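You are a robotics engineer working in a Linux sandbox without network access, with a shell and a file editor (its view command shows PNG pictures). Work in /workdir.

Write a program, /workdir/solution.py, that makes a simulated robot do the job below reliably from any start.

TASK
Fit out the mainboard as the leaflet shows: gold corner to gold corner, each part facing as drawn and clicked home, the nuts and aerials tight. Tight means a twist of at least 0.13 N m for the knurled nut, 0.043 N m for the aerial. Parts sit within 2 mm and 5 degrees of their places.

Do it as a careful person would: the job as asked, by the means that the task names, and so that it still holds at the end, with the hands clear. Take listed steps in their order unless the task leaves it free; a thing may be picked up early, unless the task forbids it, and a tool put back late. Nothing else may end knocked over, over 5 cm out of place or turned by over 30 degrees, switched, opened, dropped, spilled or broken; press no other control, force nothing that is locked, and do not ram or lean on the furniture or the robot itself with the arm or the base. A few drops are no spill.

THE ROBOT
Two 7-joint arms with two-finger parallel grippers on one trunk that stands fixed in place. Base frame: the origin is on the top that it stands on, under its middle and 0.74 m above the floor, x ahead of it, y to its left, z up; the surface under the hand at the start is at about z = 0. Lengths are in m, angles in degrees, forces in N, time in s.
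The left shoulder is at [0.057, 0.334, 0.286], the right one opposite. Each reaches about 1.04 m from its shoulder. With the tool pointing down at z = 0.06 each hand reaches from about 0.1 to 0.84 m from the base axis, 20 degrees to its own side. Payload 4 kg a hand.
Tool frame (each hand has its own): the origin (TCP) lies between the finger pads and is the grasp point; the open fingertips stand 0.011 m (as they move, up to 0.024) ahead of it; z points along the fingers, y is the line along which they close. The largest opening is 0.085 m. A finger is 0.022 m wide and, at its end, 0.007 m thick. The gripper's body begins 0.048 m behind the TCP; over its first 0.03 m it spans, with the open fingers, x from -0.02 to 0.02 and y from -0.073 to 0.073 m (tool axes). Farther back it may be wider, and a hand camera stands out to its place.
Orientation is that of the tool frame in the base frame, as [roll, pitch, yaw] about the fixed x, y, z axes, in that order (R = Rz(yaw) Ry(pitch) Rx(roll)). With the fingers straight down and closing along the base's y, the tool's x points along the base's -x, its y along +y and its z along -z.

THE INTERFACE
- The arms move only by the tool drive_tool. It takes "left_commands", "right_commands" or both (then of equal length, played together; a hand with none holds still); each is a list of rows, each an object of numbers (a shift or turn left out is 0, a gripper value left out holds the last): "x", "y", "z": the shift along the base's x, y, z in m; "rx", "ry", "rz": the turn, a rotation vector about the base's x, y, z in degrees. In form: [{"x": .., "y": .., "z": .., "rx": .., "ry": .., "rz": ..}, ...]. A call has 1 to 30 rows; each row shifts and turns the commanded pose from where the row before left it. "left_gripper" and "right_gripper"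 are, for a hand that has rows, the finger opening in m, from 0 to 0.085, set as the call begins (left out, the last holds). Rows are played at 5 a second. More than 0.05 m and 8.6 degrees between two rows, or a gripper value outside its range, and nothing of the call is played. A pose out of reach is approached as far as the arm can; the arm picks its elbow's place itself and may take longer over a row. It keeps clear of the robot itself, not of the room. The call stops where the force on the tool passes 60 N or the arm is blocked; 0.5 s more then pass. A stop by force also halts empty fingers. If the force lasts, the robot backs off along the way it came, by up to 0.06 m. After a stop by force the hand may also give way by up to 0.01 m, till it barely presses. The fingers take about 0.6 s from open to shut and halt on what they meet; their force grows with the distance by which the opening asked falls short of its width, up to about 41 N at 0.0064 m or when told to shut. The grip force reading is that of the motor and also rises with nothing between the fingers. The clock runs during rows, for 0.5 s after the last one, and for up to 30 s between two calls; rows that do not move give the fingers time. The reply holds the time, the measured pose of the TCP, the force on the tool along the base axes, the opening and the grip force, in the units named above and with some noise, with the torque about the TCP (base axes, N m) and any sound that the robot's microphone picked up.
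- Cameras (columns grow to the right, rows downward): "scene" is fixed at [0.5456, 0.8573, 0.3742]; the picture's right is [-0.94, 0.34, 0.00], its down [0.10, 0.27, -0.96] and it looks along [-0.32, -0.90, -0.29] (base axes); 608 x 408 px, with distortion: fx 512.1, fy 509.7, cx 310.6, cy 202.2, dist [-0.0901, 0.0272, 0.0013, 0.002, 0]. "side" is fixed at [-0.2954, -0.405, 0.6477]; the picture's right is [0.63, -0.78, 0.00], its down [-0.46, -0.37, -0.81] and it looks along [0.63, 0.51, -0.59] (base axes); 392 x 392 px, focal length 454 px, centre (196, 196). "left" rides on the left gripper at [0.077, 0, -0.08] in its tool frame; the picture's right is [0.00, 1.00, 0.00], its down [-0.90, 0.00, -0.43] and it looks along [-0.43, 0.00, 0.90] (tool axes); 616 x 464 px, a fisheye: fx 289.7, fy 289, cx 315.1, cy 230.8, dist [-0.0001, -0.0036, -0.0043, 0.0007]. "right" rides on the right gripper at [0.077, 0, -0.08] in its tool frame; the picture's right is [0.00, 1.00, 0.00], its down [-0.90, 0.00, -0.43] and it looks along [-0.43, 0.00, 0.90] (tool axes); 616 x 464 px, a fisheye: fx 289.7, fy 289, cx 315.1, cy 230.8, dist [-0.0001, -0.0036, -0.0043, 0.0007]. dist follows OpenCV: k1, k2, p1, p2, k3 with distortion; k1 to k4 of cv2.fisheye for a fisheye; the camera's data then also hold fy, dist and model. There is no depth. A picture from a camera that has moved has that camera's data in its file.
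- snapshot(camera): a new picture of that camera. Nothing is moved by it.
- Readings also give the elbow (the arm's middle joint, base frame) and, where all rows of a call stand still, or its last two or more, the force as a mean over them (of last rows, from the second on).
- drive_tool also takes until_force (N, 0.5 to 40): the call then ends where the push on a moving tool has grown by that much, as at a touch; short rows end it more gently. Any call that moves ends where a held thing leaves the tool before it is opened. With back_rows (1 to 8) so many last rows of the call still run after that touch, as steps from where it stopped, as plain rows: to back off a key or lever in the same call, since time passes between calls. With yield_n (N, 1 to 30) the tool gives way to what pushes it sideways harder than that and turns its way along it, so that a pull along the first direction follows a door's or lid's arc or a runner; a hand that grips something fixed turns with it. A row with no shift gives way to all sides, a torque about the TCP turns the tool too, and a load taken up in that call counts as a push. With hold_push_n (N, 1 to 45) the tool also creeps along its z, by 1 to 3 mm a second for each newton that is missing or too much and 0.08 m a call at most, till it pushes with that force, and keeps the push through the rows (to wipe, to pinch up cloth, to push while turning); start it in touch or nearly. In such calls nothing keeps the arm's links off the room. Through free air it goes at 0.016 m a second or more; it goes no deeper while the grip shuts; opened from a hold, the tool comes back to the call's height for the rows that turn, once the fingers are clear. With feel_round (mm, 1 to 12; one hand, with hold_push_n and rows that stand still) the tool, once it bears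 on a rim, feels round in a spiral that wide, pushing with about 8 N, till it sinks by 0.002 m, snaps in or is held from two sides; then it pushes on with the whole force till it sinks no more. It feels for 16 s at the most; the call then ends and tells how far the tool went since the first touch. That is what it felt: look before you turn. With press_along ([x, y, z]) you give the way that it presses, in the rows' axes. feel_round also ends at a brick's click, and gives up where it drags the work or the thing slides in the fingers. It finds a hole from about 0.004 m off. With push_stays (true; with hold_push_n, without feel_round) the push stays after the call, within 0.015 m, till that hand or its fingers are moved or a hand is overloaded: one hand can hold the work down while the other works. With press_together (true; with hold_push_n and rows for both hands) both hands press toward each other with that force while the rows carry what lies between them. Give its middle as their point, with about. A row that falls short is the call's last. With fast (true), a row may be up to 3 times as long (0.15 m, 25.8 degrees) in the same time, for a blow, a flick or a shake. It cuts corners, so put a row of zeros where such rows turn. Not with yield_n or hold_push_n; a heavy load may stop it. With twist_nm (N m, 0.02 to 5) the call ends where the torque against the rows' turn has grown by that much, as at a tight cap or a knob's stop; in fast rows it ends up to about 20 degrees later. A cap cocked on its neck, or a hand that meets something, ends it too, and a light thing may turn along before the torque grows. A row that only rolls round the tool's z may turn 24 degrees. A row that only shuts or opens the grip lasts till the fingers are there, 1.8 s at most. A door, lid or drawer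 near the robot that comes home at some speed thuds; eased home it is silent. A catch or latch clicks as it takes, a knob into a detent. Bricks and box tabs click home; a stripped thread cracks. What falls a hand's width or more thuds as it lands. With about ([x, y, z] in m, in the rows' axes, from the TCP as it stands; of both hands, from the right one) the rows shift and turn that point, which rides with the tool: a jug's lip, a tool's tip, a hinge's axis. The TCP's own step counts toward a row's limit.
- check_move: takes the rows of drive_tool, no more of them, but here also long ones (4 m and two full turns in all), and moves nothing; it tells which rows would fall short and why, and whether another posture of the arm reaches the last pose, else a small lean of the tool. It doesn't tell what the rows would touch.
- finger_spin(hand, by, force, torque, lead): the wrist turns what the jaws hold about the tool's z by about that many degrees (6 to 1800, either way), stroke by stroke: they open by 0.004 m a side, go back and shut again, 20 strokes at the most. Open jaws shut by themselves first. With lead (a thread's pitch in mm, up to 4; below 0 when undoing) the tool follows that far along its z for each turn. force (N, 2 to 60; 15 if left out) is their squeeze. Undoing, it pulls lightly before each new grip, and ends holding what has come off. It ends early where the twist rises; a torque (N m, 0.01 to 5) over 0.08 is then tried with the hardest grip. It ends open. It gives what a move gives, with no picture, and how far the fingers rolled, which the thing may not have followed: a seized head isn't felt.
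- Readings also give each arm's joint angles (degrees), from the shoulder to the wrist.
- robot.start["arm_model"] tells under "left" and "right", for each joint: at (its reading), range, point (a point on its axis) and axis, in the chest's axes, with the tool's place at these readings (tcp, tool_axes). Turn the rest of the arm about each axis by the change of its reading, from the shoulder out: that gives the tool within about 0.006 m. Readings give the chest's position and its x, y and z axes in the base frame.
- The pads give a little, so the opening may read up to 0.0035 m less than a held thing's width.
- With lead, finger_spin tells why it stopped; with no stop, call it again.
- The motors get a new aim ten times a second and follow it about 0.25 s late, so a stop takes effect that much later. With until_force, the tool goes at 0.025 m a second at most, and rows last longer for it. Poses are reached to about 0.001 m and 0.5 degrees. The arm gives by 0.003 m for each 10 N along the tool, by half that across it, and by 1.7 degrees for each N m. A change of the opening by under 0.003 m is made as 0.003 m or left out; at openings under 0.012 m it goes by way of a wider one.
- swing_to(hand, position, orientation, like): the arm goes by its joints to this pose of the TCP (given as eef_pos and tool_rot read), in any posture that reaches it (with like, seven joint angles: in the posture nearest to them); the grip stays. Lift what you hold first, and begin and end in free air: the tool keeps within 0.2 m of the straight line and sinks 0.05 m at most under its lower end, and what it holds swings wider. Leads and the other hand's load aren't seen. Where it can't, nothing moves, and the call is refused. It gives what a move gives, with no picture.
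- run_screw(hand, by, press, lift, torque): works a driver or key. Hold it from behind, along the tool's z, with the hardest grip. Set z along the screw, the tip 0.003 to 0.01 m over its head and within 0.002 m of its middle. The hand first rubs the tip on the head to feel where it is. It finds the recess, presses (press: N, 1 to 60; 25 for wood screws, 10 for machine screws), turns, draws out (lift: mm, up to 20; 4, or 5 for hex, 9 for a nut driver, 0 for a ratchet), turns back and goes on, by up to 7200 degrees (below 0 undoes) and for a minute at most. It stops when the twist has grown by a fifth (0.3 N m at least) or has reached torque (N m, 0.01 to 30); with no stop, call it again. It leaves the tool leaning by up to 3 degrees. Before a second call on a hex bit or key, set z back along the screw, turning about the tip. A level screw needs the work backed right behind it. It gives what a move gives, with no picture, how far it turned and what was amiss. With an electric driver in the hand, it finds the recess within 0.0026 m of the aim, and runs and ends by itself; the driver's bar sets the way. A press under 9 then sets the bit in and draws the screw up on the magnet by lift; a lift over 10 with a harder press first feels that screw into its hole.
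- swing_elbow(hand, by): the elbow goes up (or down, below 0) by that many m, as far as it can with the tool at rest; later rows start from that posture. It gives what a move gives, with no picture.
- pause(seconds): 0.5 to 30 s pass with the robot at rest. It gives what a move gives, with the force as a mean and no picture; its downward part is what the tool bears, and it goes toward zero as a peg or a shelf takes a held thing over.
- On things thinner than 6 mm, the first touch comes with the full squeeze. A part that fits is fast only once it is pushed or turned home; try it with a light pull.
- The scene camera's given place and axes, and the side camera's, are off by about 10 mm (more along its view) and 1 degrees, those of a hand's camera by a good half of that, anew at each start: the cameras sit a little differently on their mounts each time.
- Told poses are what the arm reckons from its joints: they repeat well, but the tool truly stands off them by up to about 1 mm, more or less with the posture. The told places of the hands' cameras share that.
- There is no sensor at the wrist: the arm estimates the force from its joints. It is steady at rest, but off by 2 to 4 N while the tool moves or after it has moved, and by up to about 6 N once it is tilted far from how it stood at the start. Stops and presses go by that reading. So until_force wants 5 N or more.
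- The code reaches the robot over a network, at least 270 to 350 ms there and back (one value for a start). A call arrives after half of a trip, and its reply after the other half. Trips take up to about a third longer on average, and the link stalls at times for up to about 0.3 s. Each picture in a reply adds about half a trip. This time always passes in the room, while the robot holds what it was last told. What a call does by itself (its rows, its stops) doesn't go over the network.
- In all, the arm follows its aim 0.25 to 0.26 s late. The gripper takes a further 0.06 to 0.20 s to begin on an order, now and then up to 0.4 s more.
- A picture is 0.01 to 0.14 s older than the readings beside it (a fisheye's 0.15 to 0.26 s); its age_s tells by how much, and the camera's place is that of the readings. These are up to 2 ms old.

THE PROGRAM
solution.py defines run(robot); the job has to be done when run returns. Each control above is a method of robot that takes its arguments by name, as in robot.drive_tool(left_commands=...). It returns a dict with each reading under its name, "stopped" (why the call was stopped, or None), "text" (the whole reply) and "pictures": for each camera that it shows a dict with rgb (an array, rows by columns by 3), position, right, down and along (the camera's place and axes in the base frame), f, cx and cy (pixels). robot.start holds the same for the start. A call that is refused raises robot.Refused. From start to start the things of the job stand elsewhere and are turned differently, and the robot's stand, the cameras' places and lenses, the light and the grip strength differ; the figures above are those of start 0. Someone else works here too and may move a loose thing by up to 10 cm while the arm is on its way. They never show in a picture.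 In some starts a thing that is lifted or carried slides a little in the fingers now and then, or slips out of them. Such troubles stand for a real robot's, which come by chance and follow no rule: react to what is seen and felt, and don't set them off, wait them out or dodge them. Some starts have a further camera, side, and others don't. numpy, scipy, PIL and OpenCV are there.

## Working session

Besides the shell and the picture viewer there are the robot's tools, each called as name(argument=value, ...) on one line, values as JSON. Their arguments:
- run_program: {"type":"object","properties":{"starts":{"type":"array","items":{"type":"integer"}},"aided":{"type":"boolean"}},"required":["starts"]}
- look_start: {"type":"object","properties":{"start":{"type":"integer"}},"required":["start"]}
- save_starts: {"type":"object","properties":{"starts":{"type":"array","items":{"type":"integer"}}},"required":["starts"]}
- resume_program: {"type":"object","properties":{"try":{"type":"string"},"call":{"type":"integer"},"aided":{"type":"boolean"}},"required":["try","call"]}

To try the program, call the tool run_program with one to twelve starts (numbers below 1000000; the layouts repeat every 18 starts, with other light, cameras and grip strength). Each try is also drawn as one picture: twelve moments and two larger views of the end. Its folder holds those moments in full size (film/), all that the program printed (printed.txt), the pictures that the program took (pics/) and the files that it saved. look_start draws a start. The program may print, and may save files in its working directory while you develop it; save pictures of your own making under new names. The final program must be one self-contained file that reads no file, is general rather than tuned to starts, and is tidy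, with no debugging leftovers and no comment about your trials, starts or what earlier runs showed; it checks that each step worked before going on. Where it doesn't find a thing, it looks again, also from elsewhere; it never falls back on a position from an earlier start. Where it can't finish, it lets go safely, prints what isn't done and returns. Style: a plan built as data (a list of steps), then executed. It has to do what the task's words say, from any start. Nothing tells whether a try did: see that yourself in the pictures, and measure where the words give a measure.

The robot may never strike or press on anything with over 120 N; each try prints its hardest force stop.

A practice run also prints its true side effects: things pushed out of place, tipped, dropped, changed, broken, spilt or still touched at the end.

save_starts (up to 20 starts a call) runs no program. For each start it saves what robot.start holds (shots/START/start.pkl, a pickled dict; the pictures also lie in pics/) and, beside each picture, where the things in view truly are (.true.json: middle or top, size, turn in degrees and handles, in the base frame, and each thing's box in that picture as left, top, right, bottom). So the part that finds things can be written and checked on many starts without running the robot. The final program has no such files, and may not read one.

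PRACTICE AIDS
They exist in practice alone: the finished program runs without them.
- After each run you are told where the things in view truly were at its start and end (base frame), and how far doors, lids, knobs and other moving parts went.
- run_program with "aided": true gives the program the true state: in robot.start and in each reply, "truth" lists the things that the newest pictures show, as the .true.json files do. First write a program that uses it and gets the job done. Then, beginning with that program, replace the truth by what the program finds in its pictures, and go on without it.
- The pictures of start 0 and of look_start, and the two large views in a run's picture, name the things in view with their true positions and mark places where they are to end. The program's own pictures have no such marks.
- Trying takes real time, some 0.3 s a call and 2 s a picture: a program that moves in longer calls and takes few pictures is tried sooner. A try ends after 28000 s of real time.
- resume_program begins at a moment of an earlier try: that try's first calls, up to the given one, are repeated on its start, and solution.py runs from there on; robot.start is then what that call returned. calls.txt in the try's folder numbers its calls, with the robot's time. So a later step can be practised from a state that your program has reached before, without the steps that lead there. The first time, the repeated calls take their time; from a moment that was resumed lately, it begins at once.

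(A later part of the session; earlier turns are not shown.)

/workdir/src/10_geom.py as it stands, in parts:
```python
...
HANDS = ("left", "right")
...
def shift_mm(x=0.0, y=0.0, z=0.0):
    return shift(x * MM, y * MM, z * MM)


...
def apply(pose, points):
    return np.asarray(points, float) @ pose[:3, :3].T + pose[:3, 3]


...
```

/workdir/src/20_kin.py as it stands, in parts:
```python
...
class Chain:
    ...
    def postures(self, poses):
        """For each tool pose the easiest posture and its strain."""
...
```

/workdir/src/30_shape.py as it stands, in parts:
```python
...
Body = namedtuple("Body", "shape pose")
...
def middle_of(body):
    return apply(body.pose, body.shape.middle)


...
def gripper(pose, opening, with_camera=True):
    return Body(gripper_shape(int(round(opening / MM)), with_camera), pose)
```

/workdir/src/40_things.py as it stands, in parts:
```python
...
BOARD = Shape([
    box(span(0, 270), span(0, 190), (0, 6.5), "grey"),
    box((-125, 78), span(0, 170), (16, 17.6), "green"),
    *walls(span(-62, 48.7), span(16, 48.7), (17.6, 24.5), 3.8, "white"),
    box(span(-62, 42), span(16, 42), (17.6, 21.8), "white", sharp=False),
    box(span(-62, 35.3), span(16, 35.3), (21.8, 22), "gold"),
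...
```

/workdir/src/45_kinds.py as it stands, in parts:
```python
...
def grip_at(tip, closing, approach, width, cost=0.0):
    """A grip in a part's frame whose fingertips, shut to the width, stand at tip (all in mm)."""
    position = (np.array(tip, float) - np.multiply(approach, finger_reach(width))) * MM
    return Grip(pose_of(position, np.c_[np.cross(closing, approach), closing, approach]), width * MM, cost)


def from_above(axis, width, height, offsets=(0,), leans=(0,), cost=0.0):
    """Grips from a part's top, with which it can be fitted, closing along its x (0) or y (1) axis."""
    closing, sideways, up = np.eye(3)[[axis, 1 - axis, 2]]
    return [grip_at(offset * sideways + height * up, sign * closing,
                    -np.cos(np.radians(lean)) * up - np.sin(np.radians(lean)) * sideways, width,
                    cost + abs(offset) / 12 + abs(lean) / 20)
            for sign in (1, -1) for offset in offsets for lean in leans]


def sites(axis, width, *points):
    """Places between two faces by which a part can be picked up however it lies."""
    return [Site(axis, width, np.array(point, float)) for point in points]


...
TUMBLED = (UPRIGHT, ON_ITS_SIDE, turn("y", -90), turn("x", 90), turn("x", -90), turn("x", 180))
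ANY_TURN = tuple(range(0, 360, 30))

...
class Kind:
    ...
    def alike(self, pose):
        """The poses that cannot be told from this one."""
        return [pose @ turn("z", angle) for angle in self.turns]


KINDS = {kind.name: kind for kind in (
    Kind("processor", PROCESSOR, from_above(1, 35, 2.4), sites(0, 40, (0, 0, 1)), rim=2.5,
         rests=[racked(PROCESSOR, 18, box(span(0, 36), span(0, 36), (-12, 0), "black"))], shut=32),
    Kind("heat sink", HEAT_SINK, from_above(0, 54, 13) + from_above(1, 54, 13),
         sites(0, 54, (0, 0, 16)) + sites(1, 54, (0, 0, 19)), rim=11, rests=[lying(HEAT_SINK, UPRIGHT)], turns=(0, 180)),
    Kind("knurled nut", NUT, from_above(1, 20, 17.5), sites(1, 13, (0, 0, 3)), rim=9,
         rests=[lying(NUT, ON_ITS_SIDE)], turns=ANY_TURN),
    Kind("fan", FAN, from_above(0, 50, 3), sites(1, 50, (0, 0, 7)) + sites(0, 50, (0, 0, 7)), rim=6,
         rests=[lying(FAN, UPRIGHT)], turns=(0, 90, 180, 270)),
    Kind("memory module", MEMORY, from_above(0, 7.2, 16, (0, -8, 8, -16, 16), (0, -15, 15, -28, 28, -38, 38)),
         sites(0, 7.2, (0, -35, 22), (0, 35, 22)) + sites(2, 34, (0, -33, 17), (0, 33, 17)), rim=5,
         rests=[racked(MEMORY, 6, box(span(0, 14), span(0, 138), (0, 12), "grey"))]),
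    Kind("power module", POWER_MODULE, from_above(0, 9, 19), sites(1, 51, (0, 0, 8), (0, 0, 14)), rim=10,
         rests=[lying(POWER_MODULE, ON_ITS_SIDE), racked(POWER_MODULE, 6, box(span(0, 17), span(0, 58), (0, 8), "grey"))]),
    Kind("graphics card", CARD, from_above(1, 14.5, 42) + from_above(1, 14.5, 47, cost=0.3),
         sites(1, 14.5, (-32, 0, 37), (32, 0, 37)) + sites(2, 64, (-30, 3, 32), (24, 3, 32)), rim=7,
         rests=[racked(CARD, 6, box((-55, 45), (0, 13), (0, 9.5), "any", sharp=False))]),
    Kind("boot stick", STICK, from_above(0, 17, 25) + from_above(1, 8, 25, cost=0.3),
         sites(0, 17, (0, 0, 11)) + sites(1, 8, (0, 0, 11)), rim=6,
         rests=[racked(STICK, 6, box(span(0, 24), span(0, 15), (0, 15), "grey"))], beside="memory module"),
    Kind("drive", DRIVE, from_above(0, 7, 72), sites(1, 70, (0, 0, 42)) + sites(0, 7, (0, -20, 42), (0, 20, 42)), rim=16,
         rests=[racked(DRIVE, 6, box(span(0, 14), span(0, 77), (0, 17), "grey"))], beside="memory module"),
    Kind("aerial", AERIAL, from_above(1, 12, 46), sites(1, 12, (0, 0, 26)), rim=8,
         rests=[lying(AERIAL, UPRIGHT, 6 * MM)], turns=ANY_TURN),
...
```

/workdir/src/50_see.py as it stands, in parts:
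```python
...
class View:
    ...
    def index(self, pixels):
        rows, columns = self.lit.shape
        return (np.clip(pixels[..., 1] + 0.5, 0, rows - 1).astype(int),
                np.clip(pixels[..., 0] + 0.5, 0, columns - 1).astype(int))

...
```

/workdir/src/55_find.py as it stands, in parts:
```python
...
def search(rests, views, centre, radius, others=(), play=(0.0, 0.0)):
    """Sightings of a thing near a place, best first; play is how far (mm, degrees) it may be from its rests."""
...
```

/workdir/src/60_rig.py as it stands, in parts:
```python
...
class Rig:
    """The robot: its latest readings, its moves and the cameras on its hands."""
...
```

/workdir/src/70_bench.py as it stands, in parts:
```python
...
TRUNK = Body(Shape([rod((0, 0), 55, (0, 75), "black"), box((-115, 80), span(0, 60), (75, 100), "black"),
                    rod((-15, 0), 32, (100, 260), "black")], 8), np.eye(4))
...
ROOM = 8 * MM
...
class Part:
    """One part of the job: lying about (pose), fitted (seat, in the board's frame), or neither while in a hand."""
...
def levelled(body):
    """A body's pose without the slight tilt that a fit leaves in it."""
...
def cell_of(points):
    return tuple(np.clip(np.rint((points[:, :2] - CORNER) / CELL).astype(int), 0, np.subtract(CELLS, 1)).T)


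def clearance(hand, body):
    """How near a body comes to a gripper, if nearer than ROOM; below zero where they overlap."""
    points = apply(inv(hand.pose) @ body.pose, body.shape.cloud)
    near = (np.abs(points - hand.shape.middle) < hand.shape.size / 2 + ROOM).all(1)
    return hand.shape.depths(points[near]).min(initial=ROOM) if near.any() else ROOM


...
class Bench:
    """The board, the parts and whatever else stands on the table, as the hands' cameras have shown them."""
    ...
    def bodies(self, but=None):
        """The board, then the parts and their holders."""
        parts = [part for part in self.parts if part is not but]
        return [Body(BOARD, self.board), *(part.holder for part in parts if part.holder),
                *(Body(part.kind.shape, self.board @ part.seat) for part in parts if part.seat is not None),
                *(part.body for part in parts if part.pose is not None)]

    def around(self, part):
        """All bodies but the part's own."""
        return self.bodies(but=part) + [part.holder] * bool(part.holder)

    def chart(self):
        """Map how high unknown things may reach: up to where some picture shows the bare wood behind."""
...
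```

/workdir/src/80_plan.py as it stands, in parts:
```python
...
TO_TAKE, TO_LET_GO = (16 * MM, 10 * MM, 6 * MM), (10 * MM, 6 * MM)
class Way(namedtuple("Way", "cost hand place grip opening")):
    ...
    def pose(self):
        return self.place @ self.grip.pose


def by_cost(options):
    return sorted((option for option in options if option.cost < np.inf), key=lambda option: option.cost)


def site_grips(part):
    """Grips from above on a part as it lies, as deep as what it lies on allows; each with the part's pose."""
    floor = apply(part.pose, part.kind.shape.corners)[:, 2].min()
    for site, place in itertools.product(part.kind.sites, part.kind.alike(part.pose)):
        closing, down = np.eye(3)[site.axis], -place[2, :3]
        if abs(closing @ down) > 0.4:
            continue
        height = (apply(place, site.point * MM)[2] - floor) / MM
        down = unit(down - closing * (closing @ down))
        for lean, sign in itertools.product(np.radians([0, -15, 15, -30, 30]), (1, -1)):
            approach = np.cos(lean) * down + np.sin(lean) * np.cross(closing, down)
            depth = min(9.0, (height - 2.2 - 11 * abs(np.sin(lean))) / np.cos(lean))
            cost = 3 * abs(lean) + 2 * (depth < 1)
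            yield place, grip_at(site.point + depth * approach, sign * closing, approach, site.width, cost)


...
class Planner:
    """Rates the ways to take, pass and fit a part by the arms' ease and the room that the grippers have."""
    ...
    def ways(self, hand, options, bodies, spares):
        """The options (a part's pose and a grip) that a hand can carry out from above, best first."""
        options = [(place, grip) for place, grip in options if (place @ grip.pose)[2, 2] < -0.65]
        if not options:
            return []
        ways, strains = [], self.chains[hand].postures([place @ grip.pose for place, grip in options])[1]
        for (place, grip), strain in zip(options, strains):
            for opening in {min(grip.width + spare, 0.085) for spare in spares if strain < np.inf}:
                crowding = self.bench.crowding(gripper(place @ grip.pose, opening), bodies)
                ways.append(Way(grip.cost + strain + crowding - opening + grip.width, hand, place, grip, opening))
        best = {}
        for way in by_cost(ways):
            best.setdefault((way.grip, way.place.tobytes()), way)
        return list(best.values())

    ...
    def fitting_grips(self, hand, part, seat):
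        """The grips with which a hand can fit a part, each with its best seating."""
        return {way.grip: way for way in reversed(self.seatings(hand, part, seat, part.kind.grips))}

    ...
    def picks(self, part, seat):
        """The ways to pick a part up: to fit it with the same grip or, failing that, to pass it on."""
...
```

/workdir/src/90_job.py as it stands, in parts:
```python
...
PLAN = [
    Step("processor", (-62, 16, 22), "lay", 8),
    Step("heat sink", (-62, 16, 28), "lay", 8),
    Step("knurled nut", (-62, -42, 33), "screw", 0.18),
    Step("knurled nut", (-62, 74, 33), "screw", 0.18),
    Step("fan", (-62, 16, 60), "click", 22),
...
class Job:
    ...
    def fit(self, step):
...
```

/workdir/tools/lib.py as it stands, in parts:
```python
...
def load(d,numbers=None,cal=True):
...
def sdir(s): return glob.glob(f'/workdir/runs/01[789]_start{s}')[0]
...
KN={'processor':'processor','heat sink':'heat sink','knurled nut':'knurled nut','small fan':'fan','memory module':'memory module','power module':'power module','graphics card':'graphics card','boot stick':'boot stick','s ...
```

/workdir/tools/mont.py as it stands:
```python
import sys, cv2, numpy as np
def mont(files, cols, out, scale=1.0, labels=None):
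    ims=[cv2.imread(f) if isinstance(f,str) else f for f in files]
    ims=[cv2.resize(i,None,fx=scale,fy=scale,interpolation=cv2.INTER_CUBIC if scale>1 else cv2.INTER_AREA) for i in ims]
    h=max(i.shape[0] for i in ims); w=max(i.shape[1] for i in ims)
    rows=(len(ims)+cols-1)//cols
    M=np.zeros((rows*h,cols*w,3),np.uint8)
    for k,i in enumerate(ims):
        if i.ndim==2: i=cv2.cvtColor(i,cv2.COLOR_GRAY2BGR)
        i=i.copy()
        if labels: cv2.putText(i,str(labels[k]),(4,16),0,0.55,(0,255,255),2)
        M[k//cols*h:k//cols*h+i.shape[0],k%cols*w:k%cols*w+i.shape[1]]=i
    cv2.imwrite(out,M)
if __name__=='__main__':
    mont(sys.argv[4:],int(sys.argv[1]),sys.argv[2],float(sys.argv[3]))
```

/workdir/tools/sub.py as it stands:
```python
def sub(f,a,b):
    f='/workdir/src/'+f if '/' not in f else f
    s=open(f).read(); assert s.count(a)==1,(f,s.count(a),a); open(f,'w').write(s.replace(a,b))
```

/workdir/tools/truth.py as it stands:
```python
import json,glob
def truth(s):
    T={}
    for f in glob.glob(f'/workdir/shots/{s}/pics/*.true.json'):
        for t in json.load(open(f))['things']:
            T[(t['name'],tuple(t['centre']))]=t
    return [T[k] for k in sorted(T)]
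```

View /workdir/tmp/m.png

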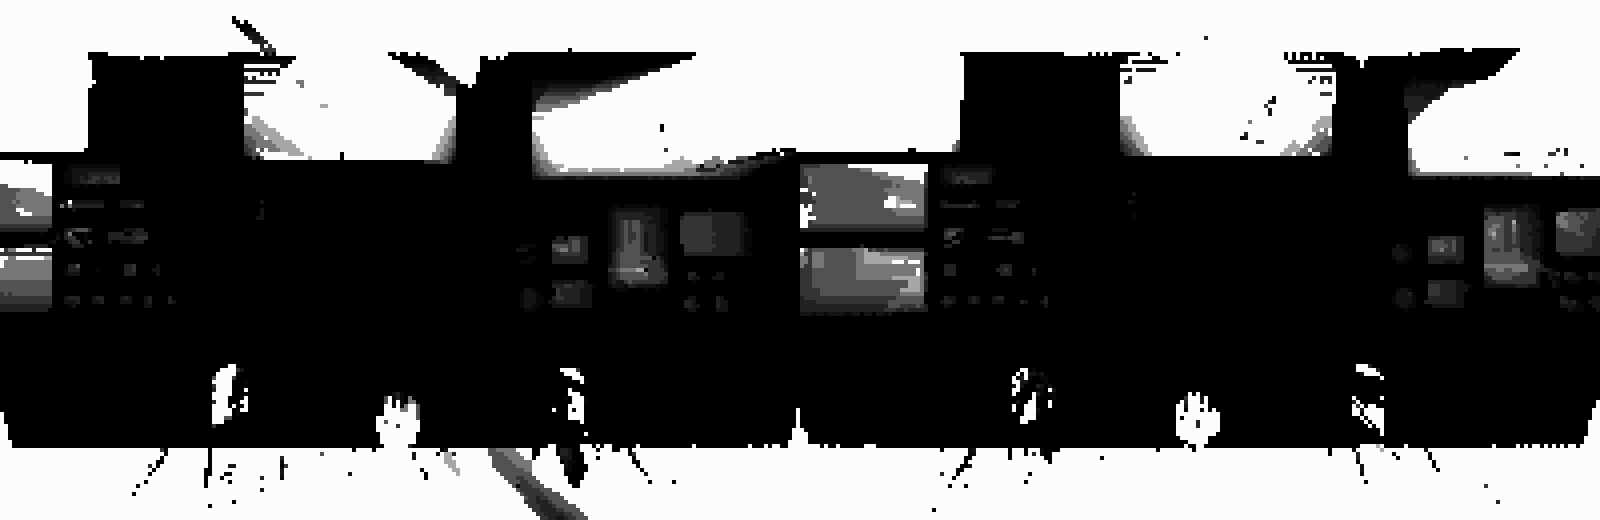

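```bash
cd /workdir; python3 - <<'E'
exec(open('tools/sub.py').read())
s=open('src/45_kinds.py').read()
a=s.index('def from_above'); b=s.index('def sites')
s=s[:a]+'''def from_above(axis, width, height, leans=(0,), offsets=(0,), cost=0.0):
    """Grips from a part's top, with which it can be fitted, closing along its x (0) or y (1) axis."""
    closing, sideways, up = np.eye(3)[[axis, 1 - axis, 2]]
    return [grip_at(offset * sideways + (height + 5 * abs(np.sin(lean))) * up, sign * closing,
                    -np.cos(lean) * up - np.sin(lean) * sideways, width, cost + abs(offset) / 12 + 3 * abs(lean))
            for sign in (1, -1) for offset in offsets for lean in np.radians(leans)]


'''+s[b:]
open('src/45_kinds.py','w').write(s)
sub('45_kinds.py','from_above(0, 7.2, 16, (0, -8, 8, -16, 16), (0, -15, 15, -28, 28, -38, 38))','from_above(0, 7.2, 16, (*LEANS, -38, 38), (0, -12, 12))')
sub('45_kinds.py','from_above(0, 54, 13) + from_above(1, 54, 13)','from_above(0, 54, 13, LEANS) + from_above(1, 54, 13, LEANS)')
sub('45_kinds.py','from_above(0, 50, 3)','from_above(0, 50, 3, LEANS[:3])')
sub('45_kinds.py','from_above(0, 9, 19)','from_above(0, 9, 19, LEANS)')
sub('45_kinds.py','from_above(1, 14.5, 42) + from_above(1, 14.5, 47, cost=0.3)','from_above(1, 14.5, 42, LEANS)')
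sub('45_kinds.py','from_above(0, 17, 25) + from_above(1, 8, 25, cost=0.3)','from_above(0, 17, 25, LEANS[:3]) + from_above(1, 8, 25, LEANS[:3], cost=0.3)')
sub('45_kinds.py','from_above(0, 7, 72)','from_above(0, 7, 72, LEANS)')
sub('45_kinds.py','ANY_TURN = tuple(range(0, 360, 30))','ANY_TURN, LEANS = tuple(range(0, 360, 30)), (0, -14, 14, -27, 27)')
sub('45_kinds.py','sites(1, 12, (0, 0, 26))','sites(1, 12, (0, 0, 24))')
sub('80_plan.py','[0, -15, 15, -30, 30]','[0, -15, 15, -30, 30, -60, 60]')
sub('80_plan.py','''            cost = 3 * abs(lean) + 2 * (depth < 1)
            yield place, grip_at(site.point + depth * approach, sign * closing, approach, site.width, cost)''','''            if depth > 0 and approach[2] > -0.6:
                yield place, grip_at(site.point + depth * approach, sign * closing, approach, site.width, 3 * abs(lean))''')
sub('80_plan.py','[2, 2] < -0.65]','[2, 2] < -0.45]')
E
cat > tmp/p3.py <<'E'
exec(open('/workdir/tools/lib.py').read())
def trace(*a): pass
PO=pickle.load(open('tmp/poses.pkl','rb'))
class R: pass
def bench_of(s):
    d=sdir(s); robot=R(); robot.start=pickle.load(open(f'/workdir/shots/{s%18}/start.pkl','rb')); rig=Rig(robot); b=Bench(rig)
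    b.board=pickle.load(open(d+'/cal.pkl','rb'))['left'][1]; b.overview=load(d)
    for n,P in PO[s]:
        K=KINDS[KN[n]]; p=Part(K,levelled(Body(K.shape,P)))
        if n=='power module': p.pose=search(K.rests[:1],b.overview,middle_of(p.body),0.02,[Body(BOARD,b.board)])[0].fit.pose; p.pose=levelled(p.body)
        if K.rests[0].holder: p.holder=Body(K.rests[0].holder,p.pose)
        b.parts.append(p)
    b.chart(); return b
if __name__=='__main__':
  for s in map(int,sys.argv[1:]):
    b=bench_of(s); pl=Planner(b); out=[]; t=time.time()
    for st in PLAN:
        ps=by_cost(k for p in b.parts if p.kind.name==st.kind and p.pose is not None for k in pl.picks(p,shift_mm(*st.seat)))
        if not ps: out.append(st.kind[:4]+' NONE'); continue
        k=ps[0]; w=k.way; lean=np.degrees(np.arccos(min(1,-w.pose[2,2])))
        out.append(f"{st.kind[:2]} {w.hand[0].upper() if not k.seating else w.hand[0]}{w.cost:.1f}+{k.cost-w.cost-(0 if k.seating else 5):.1f}{f'/{lean:.0f}' if lean>3 else ''}")
        k.part.pose=None; k.part.seat=shift_mm(*st.seat)
    print(s%18,' '.join(out),f'{time.time()-t:.0f}s',flush=True)
E
export OMP_NUM_THREADS=1 OPENBLAS_NUM_THREADS=1; python3 tmp/p3.py $(seq 18 26) > tmp/a.txt & python3 tmp/p3.py $(seq 27 35) > tmp/b.txt; wait; cat tmp/a.txt tmp/b.txt
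```

```text
0 pr l1.0+2.3 he r0.0+1.1 kn R1.4+1.4/15 kn L3.4+1.5/15 fa r-0.0+1.2 me l1.2+1.3/14 me l5.0+4.1/27 po L0.2+-0.3 gr l0.4+1.9 bo l0.5+1.0 dr l1.1+1.2/14 aeri NONE ae l-0.0+0.9 14s
1 pr r0.6+2.0 he l2.8+0.9 kn R0.5+1.1 kn R0.5+0.3 fa r0.2+0.7 me l0.6+0.8 me l4.3+5.3/27 powe NONE gr r1.0+0.9/14 bo l0.1+0.7 dr l1.5+-0.0 ae l-0.0+1.2 ae l-0.0+0.6 15s
2 pr l1.2+1.1 he r-0.0+1.0 kn R2.0+0.7/15 kn L4.2+0.4/30 fa l2.2+0.2 me l2.0+0.1 me l4.3+4.5/27 po L-0.0+-0.5 gr l0.5+0.6 bo l0.5+0.6 dr l1.1+1.2/14 ae l-0.0+0.2 ae l-0.0+-0.0 15s
3 pr r0.7+1.2 he l1.9+-0.0 kn R0.5+-0.1 kn L1.2+-0.2 fa r1.3+1.3/14 me l0.6+0.6 me l4.3+5.0/27 po L1.2+-0.5 gr r0.2+0.1 bo l0.1+1.6 dr r1.9+0.0 ae l-0.0+-0.0 ae l-0.0+-0.0 18s
4 pr r0.9+1.7 he r1.0+1.2/14 kn R0.4+0.0 kn L2.7+0.2 fa r-0.0+0.7 me l1.3+0.2 me l4.2+4.5/27 po L-0.0+-0.5 gr l0.5+0.2 bo l0.3+1.1 dr r2.5+-0.0 ae l-0.0+0.2 ae l-0.0+-0.0 15s
5 pr r0.7+1.8 he l2.3+0.2 kn R0.5+0.7 kn R0.8+-0.0 fa r-0.0+0.8 me r2.1+0.4 me l4.1+4.7/27 po L-0.0+0.4 gr l-0.0+0.9 bo l0.8+2.0/14 dr r2.5+1.2 ae l-0.0+0.9 ae l0.1+0.0 18s
6 pr l0.6+1.3 he l0.8+0.2 kn R1.1+1.0 kn R2.6+-0.2 fa l1.0+0.3 me l1.3+1.3/14 me l4.7+4.5/27 po R1.6+-0.5 gr l0.2+1.7 bo l0.3+-0.0 dr l0.9+0.7/14 ae l-0.0+0.7 ae l-0.0+-0.0 15s
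7 pr r0.7+1.1 he r-0.0+-0.0 kn R1.5+-0.5/15 kn L2.6+-0.0 fa r1.2+0.2 me l2.1+0.5 me l4.6+7.2/27 po R2.4+0.8 gr l0.2+0.0 bo r4.7+13.1/14 dr l1.1+1.9/14 ae l-0.0+-0.0 ae l-0.0+0.2 17s
8 pr r0.9+1.7 he r0.0+0.5 kn R1.3+-0.5/15 kn L2.4+0.2 fa l1.1+0.2 me l1.3+0.1 me l4.1+4.6/27 po L0.0+-0.5 gr l0.4+0.0 bo l0.3+1.0 dr r2.5+-0.0 ae l-0.0+-0.0 ae l-0.0+-0.0 15s
9 pr r0.9+1.1 he l1.9+0.2 kn R0.9+-0.0 kn R1.7+0.6 fa r-0.0+0.2 me l2.0+0.3 me l4.5+6.2/27 po L0.3+0.4 gr l0.2+0.1 bo l0.5+1.3 dr l1.1+1.4/14 ae l-0.0+0.0 ae l-0.0+0.6 17s
10 pr r0.9+1.3 he l3.1+0.1 kn R1.3+0.1 kn R1.6+0.1 fa r-0.0+0.2 me l0.6+0.8 me r5.7+4.0/27 po R2.3+0.8 gr l0.7+0.2 bo l0.1+1.5 dr l1.4+1.5 ae l-0.0+-0.0 ae l-0.0+-0.0 17s
11 pr l1.2+1.1 he r0.1+0.7 kn R1.6+-0.2/15 kn L2.9+0.1 fa r-0.0+0.8 me l2.1+0.3 me l4.6+6.5/27 powe NONE gr l0.5+1.0 bo l0.7+1.5/14 dr l1.1+1.3/14 ae l-0.0+-0.0 ae l-0.0+-0.0 14s
12 pr r0.7+1.1 he r1.1+0.8/14 kn L2.9+-0.2 kn L3.1+-0.0 fa l2.0+1.6/14 me r1.1+0.3 me r4.9+4.3/27 powe NONE gr r-0.0+0.2 bo l0.4+2.2 dr r1.4+0.7 ae l-0.0+-0.0 ae l-0.0+-0.0 15s
13 pr l1.1+1.1 he l1.7+-0.0 kn R0.6+0.1 kn R1.4+-0.5/15 fa l1.3+1.3/14 me l2.0+0.1 me l4.4+4.4/27 po R1.8+-0.4 gr l0.2+0.3 bo l0.5+0.7 dr l1.1+1.2/14 ae l-0.0+0.2 ae l-0.0+-0.0 15s
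14 pr r0.6+1.1 he r1.0+0.8/14 kn R2.2+-0.5/30 kn L3.4+-0.2 fa r0.0+0.2 me l0.6+0.6 me l4.2+5.0/27 po L0.1+-0.5 gr r0.4+0.1 bo l0.1+1.6 dr r1.9+-0.0 ae l-0.0+-0.0 ae l-0.0+-0.0 15s
15 pr r1.0+1.9 he l1.9+0.4 kn R0.6+0.1 kn R1.8+1.3 fa r-0.0+0.8 me l2.0+0.1 me r7.8+7.1/27 po L0.0+0.3 gr l0.4+0.6 bo l0.8+0.0 dr l1.1+0.8/14 ae l-0.0+0.2 ae l-0.0+1.2 16s
16 pr l2.9+1.1 he l1.8+-0.0 kn R1.6+0.5/15 kn L3.2+0.7 fa r-0.0+1.0 me l2.1+0.1 me l4.4+4.5/27 po L0.0+-0.5 gr l0.7+0.4 bo l0.5+0.7 dr l1.1+1.2/14 ae l-0.0+0.1 ae l-0.0+-0.0 17s
17 pr l0.2+2.2 he l1.7+1.0 kn R0.6+2.0 kn R2.2+-0.1 fa r-0.0+1.6 me l2.4+1.3/14 me l4.7+4.3/27 po L-0.0+-0.2 gr l0.7+1.2/14 bo l0.8+0.9/14 dr l2.2+0.8/14 ae l-0.0+2.1 ae l0.2+0.4 17s
```

```bash
cd /workdir; cat > tmp/p4.py <<'E'
exec(open('/workdir/tmp/p3.py').read().split("if __name__")[0])
NAMES={id(globals()[n]):n for n in list(globals()) if isinstance(globals()[n],Shape)}
def why(b,hand,pose,opening,bodies):
    g=gripper(pose,opening); q,st=b.rig.chains[hand].postures(pose); pts=apply(pose,g.shape.cloud[::7])
    out=f"{hand[0]} p{pose[:3,3]} z{pose[:3,2]} open{opening*1000:.0f} strain {st[0]:.1f} q{np.degrees(q[0]).round().astype(int)} map {12*np.clip((b.heights[cell_of(pts)]-pts[:,2])/.01+.3,0,1).mean():.1f} table {apply(pose,g.shape.corners)[:,2].min()*1000:.1f}"
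    for body in (TRUNK,*bodies):
        c=clearance(g,body)
        if c<ROOM: out+=f" {NAMES.get(id(body.shape),'holder')}:{c*1000:.1f}"
    return out
for a in sys.argv[1:]:
    s,n=map(int,a.split(':')); b=bench_of(s+18); pl=Planner(b); print('==',a)
    for st in PLAN[:n]:
        p=min((p for p in b.parts if p.kind.name==st.kind and p.pose is not None),key=lambda p:p.pose[1,3]); p.pose=None; p.seat=shift_mm(*st.seat)
    st=PLAN[n]; p=[p for p in b.parts if p.kind.name==st.kind and p.pose is not None][0]; seat=shift_mm(*st.seat); print('part',middle_of(p.body),p.pose[2,:3],'seat',(b.board@seat)[:3,3])
    for h in HANDS:
        f=pl.fitting_grips(h,p,seat)
        for w in by_cost(f.values())[:2]: print(' seat',round(w.cost,1),why(b,h,w.pose,w.opening,b.around(p)))
        for w in pl.ways(h,itertools.product(p.kind.alike(p.pose),p.kind.grips),b.bodies(),TO_TAKE)[:2]: print(' pick',round(w.cost,1),why(b,h,w.pose,w.opening,b.bodies()))
        sg=list(site_grips(p)); ws=pl.ways(h,sg,b.bodies(),TO_TAKE)
        for w in ws[:2]: print(' site',round(w.cost,1),why(b,h,w.pose,w.opening,b.bodies()))
        if not ws and sg: print(' site0',why(b,h,sg[0][0]@sg[0][1].pose,sg[0][1].width+.01,b.bodies()))
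    for k in pl.picks(p,seat)[:1]:
        print(' BEST',why(b,k.way.hand,k.way.pose,k.way.opening,b.bodies())); k.seating and print('     ',why(b,k.way.hand,k.seating.pose,k.seating.opening,b.around(p)))
E
python3 tmp/p4.py 0:11 1:7 11:7 12:7 7:9 | cut -c1-190
```

```text
== 0:11
part [0.42 0.36 0.04] [-0.  0.  1.] seat [0.19 0.16 0.03]
 pick -0.0 l p[0.42 0.36 0.08] z[ 0.  0. -1.] open28 strain 0.0 q[ 23  32  39 122 -34  37 -80] map 0.0 table 52.9
 pick -0.0 l p[0.42 0.36 0.08] z[ 0.  0. -1.] open28 strain 0.0 q[ 24  33  42 122 -36  38 102] map 0.0 table 52.9
 site 4.0 l p[0.41 0.38 0.04] z[ 0.43 -0.75 -0.5 ] open28 strain 0.9 q[-67  61 -20 122 122 -44  -9] map 0.1 table 16.6
 site 4.0 l p[0.41 0.38 0.04] z[ 0.43 -0.75 -0.5 ] open28 strain 0.9 q[-67  61 -20 122 122 -44  -9] map 0.1 table 16.6
 seat 1.4 r p[0.19 0.16 0.1 ] z[ 0. -0. -1.] open22 strain 1.4 q[  51   46  -42   90   35   57 -105] map 0.0 table 79.8
 seat 1.4 r p[0.19 0.16 0.1 ] z[ 0. -0. -1.] open22 strain 1.4 q[  51   46  -42   90   35   57 -105] map 0.0 table 79.8
 site 7.1 r p[0.41 0.36 0.04] z[ 0.75  0.43 -0.5 ] open28 strain 3.9 q[  58   75  -39   78  125   67 -127] map 0.0 table 16.6
 site 7.1 r p[0.41 0.36 0.04] z[ 0.75  0.43 -0.5 ] open28 strain 3.9 q[  58   75  -39   78  125   67 -127] map 0.0 table 16.6
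== 1:7
part [0.48 0.24 0.01] [-1.  0. -0.] seat [ 0.3  -0.02  0.02]
 seat 0.2 l p[ 0.3  -0.02  0.06] z[ 0. -0. -1.] open19 strain 0.2 q[ 28  43 -40 109  39  43 -19] map 0.0 table 39.4
 seat 0.8 l p[ 0.3  -0.01  0.06] z[ 0.08 -0.23 -0.97] open19 strain 0.0 q[ 23  37 -39 123  59  22 -36] map 0.0 table 37.9 BOARD:7.1
 site0 l p[0.48 0.23 0.02] z[-0. -0. -1.] open61 strain 0.0 q[ 23  41  14 109 -18  32  92] map 0.0 table 6.3 AERIAL:-4.7 POWER_MODULE:5.0
 seat -0.0 r p[ 0.3  -0.02  0.06] z[ 0. -0. -1.] open19 strain 0.0 q[ 24  41 -41 114  40  41  18] map 0.0 table 39.4
 seat 0.7 r p[ 0.3  -0.02  0.06] z[ 0. -0. -1.] open19 strain 0.7 q[  61   33   12  115  -12   33 -112] map 0.0 table 39.4
 site0 r p[0.48 0.23 0.02] z[-0. -0. -1.] open61 strain 3.8 q[  63   74   42   35  -41   79 -129] map 0.0 table 6.3 AERIAL:-4.7 POWER_MODULE:5.0
== 11:7
part [0.29 0.36 0.  ] [-1.  0. -0.] seat [0.18 0.03 0.02]
 seat 0.4 l p[0.18 0.03 0.06] z[-0. -0. -1.] open19 strain 0.4 q[ 38  34 -40 128  42  32 -31] map 0.0 table 39.3
 seat 1.3 l p[0.18 0.03 0.06] z[-0.05  0.24 -0.97] open19 strain 0.6 q[ 43  42 -40 114  33  52 -24] map 0.0 table 37.9 BOARD:7.1
 site0 l p[0.29 0.35 0.02] z[-0.  0. -1.] open61 strain inf q[  24   35   39  148  -83   22 -164] map 0.0 table 4.3 POWER_MODULE:5.0 DRIVE:-12.2
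 seat 0.6 r p[0.18 0.03 0.06] z[-0. -0. -1.] open19 strain 0.6 q[ 44  39 -40 116  40  39  -9] map 0.0 table 39.3
 seat 1.3 r p[0.18 0.03 0.06] z[-0. -0. -1.] open19 strain 1.3 q[  99   36   39  118  -38   38 -114] map 0.0 table 39.3
 site0 r p[0.29 0.35 0.02] z[-0.  0. -1.] open61 strain 6.9 q[  80   76   40   29  -39   81 -166] map 0.0 table 4.3 POWER_MODULE:5.0 DRIVE:-12.2
== 12:7
part [0.22 0.21 0.  ] [-1.  0.  0.] seat [ 0.31 -0.18  0.02]
 seat 1.7 l p[ 0.31 -0.18  0.06] z[ 0. -0. -1.] open19 strain 1.7 q[ 43  56 -42  79  39  60  91] map 0.0 table 39.6
 seat 1.7 l p[ 0.31 -0.18  0.06] z[ 0. -0. -1.] open19 strain 1.7 q[ 43  56 -42  79  39  60 -89] map 0.0 table 39.6
 site0 l p[0.21 0.21 0.02] z[ 0.  0. -1.] open61 strain inf q[  65   35   38  155 -101   21 -107] map 0.0 table 4.0 holder:-1.8 POWER_MODULE:5.0 DRIVE:-17.6
 seat 0.6 r p[ 0.31 -0.18  0.06] z[ 0. -0. -1.] open19 strain 0.6 q[  1  32 -42 133  46  30  97] map 0.0 table 39.6
 seat 0.6 r p[ 0.31 -0.18  0.06] z[ 0. -0. -1.] open19 strain 0.6 q[  1  32 -42 133  47  30 -83] map 0.0 table 39.6
 site0 r p[0.21 0.21 0.02] z[ 0.  0. -1.] open61 strain 2.3 q[ 65  53 -17  81  18  48  87] map 0.0 table 4.0 holder:-1.8 POWER_MODULE:5.0 DRIVE:-17.6
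== 7:9
part [0.36 0.31 0.03] [-0. -0.  1.] seat [0.12 0.04 0.02]
 seat 1.2 l p[0.12 0.04 0.07] z[ 0. -0. -1.] open18 strain 0.9 q[  65   26  -17  132   18   25 -105] map 0.0 table 46.9
 seat 1.3 l p[0.12 0.04 0.07] z[-0.24 -0.03 -0.97] open18 strain 0.3 q[ 32  35 -43 129  20  29 -96] map 0.0 table 45.5
 pick 0.5 l p[0.36 0.31 0.05] z[-0.  0. -1.] open33 strain 0.5 q[-25  34 -39 132  47  29 -52] map 0.0 table 31.6 STICK:8.0
 pick 0.7 l p[0.37 0.31 0.06] z[-0.24  0.   -0.97] open33 strain 0.0 q[ 13  34  13 119 -11  42   9] map 0.0 table 30.1 STICK:8.0
 seat 1.1 r p[0.12 0.04 0.07] z[ 0. -0. -1.] open18 strain 0.8 q[  53   37  -39  118   37   38 -109] map 0.0 table 46.9
 seat 1.5 r p[0.12 0.04 0.07] z[ 0. -0. -1.] open18 strain 0.8 q[ 52  38 -41 118  40  39  68] map 0.4 table 46.9 holder:7.7
 pick 3.9 r p[0.36 0.31 0.05] z[-0.  0. -1.] open33 strain 3.9 q[ 62  71 -15  30  14  79 -69] map 0.0 table 31.6 STICK:8.0
 pick 3.9 r p[0.36 0.31 0.05] z[-0.  0. -1.] open33 strain 3.9 q[ 61  72 -17  30  16  79 110] map 0.0 table 31.6 STICK:8.0
 BEST r p[0.35 0.31 0.06] z[ 0.24 -0.   -0.97] open33 strain 3.3 q[ 60  70 -38  45  52  74 -91] map 0.0 table 30.1 STICK:8.0 DRIVE:2.7
      r p[0.12 0.04 0.07] z[ 0.03 -0.24 -0.97] open27 strain 2.1 q[ 112   43   43  106  -27   57 -138] map 0.0 table 45.9 holder:-1.7
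```

```bash
cd /workdir; ls; wc -l src/*.py tools/*.py; cat tools/mk.sh; cat src/10_geom.py src/20_kin.py
```

```text
pics
runs
shots
solution.py
src
start0
tmp
tools
    90 src/10_geom.py
    76 src/20_kin.py
   187 src/30_shape.py
    73 src/40_things.py
    92 src/45_kinds.py
   232 src/50_see.py
   133 src/55_find.py
   143 src/60_rig.py
   198 src/70_bench.py
   109 src/80_plan.py
   233 src/90_job.py
    19 tools/b8.py
    30 tools/base.py
    44 tools/calib.py
    30 tools/cam.py
    46 tools/dev.py
    50 tools/exp.py
    81 tools/exp2.py
    59 tools/lib.py
    47 tools/meas.py
    15 tools/mont.py
    10 tools/pk.py
    11 tools/side.py
     3 tools/sub.py
     7 tools/truth.py
    20 tools/vis.py
  2038 total
#!/bin/bash
cd /workdir; cat src/*.py tools/dev.py "$@" > solution.py; python3 -c "import ast;ast.parse(open('solution.py').read())" && wc -l solution.py; python3 -m pyflakes solution.py 2>/dev/null | head
import copy
import itertools
from collections import namedtuple
from dataclasses import dataclass
from functools import cached_property, lru_cache

import cv2
import numpy as np
from scipy.ndimage import gaussian_filter1d
from scipy.optimize import least_squares
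from scipy.spatial.transform import Rotation

MM = 0.001
HANDS = ("left", "right")
OTHER = {"left": "right", "right": "left"}


class Trouble(Exception):
    """A step went wrong in a way that a fresh attempt may put right."""


# ---------------------------------------------------------------- poses (4 x 4, metres)

def shift(x=0.0, y=0.0, z=0.0):
    pose = np.eye(4)
    pose[:3, 3] = x, y, z
    return pose


def shift_mm(x=0.0, y=0.0, z=0.0):
    return shift(x * MM, y * MM, z * MM)


def turn(axis, degrees):
    pose = np.eye(4)
    i, j = {"x": (1, 2), "y": (2, 0), "z": (0, 1)}[axis]
    c, s = np.cos(np.radians(degrees)), np.sin(np.radians(degrees))
    pose[i, i], pose[i, j], pose[j, i], pose[j, j] = c, -s, s, c
    return pose


def pose_of(position, rotation):
    pose = np.eye(4)
    pose[:3, :3], pose[:3, 3] = rotation, position
    return pose


def inv(pose):
    return pose_of(-pose[:3, :3].T @ pose[:3, 3], pose[:3, :3].T)


def apply(pose, points):
    return np.asarray(points, float) @ pose[:3, :3].T + pose[:3, 3]


def twist_pose(twist):
    """The pose that a shift (m) and a rotation vector (rad) make."""
    return pose_of(twist[:3], cv2.Rodrigues(np.array(twist[3:6], float))[0])


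def pose_twist(pose):
    return np.r_[pose[:3, 3], Rotation.from_matrix(pose[:3, :3]).as_rotvec()]


def apart(a, b):
    """Distance (m) and angle (degrees) between two poses."""
    twist = pose_twist(inv(a) @ b)
    return np.linalg.norm(twist[:3]), np.degrees(np.linalg.norm(twist[3:]))


def yaw_of(pose):
    return np.degrees(np.arctan2(pose[1, 0], pose[0, 0]))


def unit(vectors):
    vectors = np.asarray(vectors, float)
    return vectors / (np.linalg.norm(vectors, axis=-1, keepdims=True) + 1e-12)


def raised(pose, height):
    return shift(z=height) @ pose


def tool_pose(reply, hand):
    rotation = Rotation.from_euler("xyz", reply[hand + "_tool_rot"], degrees=True)
    return pose_of(reply[hand + "_eef_pos"], rotation.as_matrix())


DOWN = turn("y", 180)


# ---------------------------------------------------------------- arm kinematics

class Chain:
    """One arm's joints, to choose postures with the elbow high and no joint near its stop."""

    def __init__(self, start, hand):
        model = start["arm_model"][hand]
        chest = pose_of(start["chest position"], np.array(start["chest axes"]).T)
        self.side = 1 if hand == "left" else -1
        self.zero = np.radians(model["at"])
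        self.limits = np.radians(model["range"])
        self.points = apply(chest, model["point"])
        self.axes = unit(np.array(model["axis"]) @ chest[:3, :3].T)
        self.tool = chest @ pose_of(model["tcp"], Rotation.from_matrix(np.array(model["tool_axes"]).T).as_matrix())
        self.cross = np.array([np.cross(np.eye(3), axis) for axis in self.axes])

    def forward(self, q):
        """Tool rotations and positions, joint points and joint axes for rows of joint angles."""
        rotation, offset = np.tile(np.eye(3), (len(q), 1, 1)), np.zeros((len(q), 3))
        points, axes = [], []
        for k, cross in enumerate(self.cross):
            points.append(rotation @ self.points[k] + offset)
            axes.append(rotation @ self.axes[k])
            angle = (q[:, k] - self.zero[k])[:, None, None]
            rotation = rotation @ (np.eye(3) + np.sin(angle) * cross + (1 - np.cos(angle)) * (cross @ cross))
            offset = points[k] - rotation @ self.points[k]
        return (rotation @ self.tool[:3, :3], rotation @ self.tool[:3, 3] + offset,
                np.stack(points, 1), np.stack(axes, 1))

    def solve(self, targets, seeds, rounds=25):
        """Joint angles that reach the target (or each its own target) from the seeds, and which got there."""
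        q = np.array(seeds, float)
        freedom = np.array([1, 1, 0.15, 1, 1, 1, 1])
        for _ in range(rounds):
            rotation, position, points, axes = self.forward(q)
            spin = Rotation.from_matrix(targets[..., :3, :3] @ rotation.transpose(0, 2, 1)).as_rotvec()
            error = np.c_[targets[..., :3, 3] - position, 0.3 * spin]
            miss = np.linalg.norm(error, axis=1)
            if miss.max() < 3e-4:
                break
            jac = np.concatenate([np.cross(axes, position[:, None] - points), 0.3 * axes], 2) * freedom[:, None]
            gram = jac.transpose(0, 2, 1) @ jac + 2e-4 * np.eye(6)
            step = (jac @ np.linalg.solve(gram, error[..., None]))[..., 0] * freedom
            q += step / np.maximum(1, np.abs(step).max(1, keepdims=True) / 0.6)
        return q, miss < 1e-3

    def strain(self, q):
        """How awkward postures are; infinite where they are not to be used."""
        margin = np.degrees(np.minimum(q - self.limits[:, 0], self.limits[:, 1] - q))
        _, tool, points, _ = self.forward(q)
        elbow = points[:, 3]
        cost = (np.clip(1 - margin / [22, 22, 22, 22, 22, 22, 70], 0, None) ** 2).sum(1) * 3
        cost += np.clip(0.58 - elbow[:, 2], 0, None) * 4 + np.clip(0.22 - self.side * elbow[:, 1], 0, None) * 8
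        cost += np.clip(1 - np.abs(np.degrees(q[:, 5])) / 20, 0, None) + 0.5 * (q[:, 5] < 0)
        cost += np.clip(1 - np.degrees(q[:, 3]) / 35, 0, None) * 3 + np.clip(-3 * self.side * tool[:, 1], 0, None)
        return np.where((margin.min(1) > 3) & (elbow[:, 2] > 0.27), cost, np.inf)

    def postures(self, poses):
        """For each tool pose the easiest posture and its strain."""
        poses = np.array(poses).reshape(-1, 4, 4)
        reach = poses[:, :3, 3] - 0.25 * poses[:, :3, 2] - self.points[1]
        swivels = np.radians([40, 15, -15, -40])
        seeds = np.array([[-0.7 * swivel, 0.6, swivel, 1.7, -0.5 * swivel, 1.0, spin]
                          for swivel in swivels for spin in (-1.5, 1.5)])
        seeds = seeds + np.outer(np.arctan2(reach[:, 1], reach[:, 0]) * self.axes[0][2], np.eye(7)[0])[:, None]
        q, reached = self.solve(np.repeat(poses, seeds.shape[1], 0), seeds.reshape(-1, 7), 15)
        q = (q + np.pi) % (2 * np.pi) - np.pi
        strains = np.where(reached, self.strain(q), np.inf).reshape(len(poses), -1)
        return q.reshape(len(poses), -1, 7)[np.arange(len(poses)), strains.argmin(1)], strains.min(1)

    def follow(self, q, poses):
        """The posture after passing through the poses."""
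        for pose in poses:
            q = self.solve(pose, [q], 4)[0][0]
        return q
```

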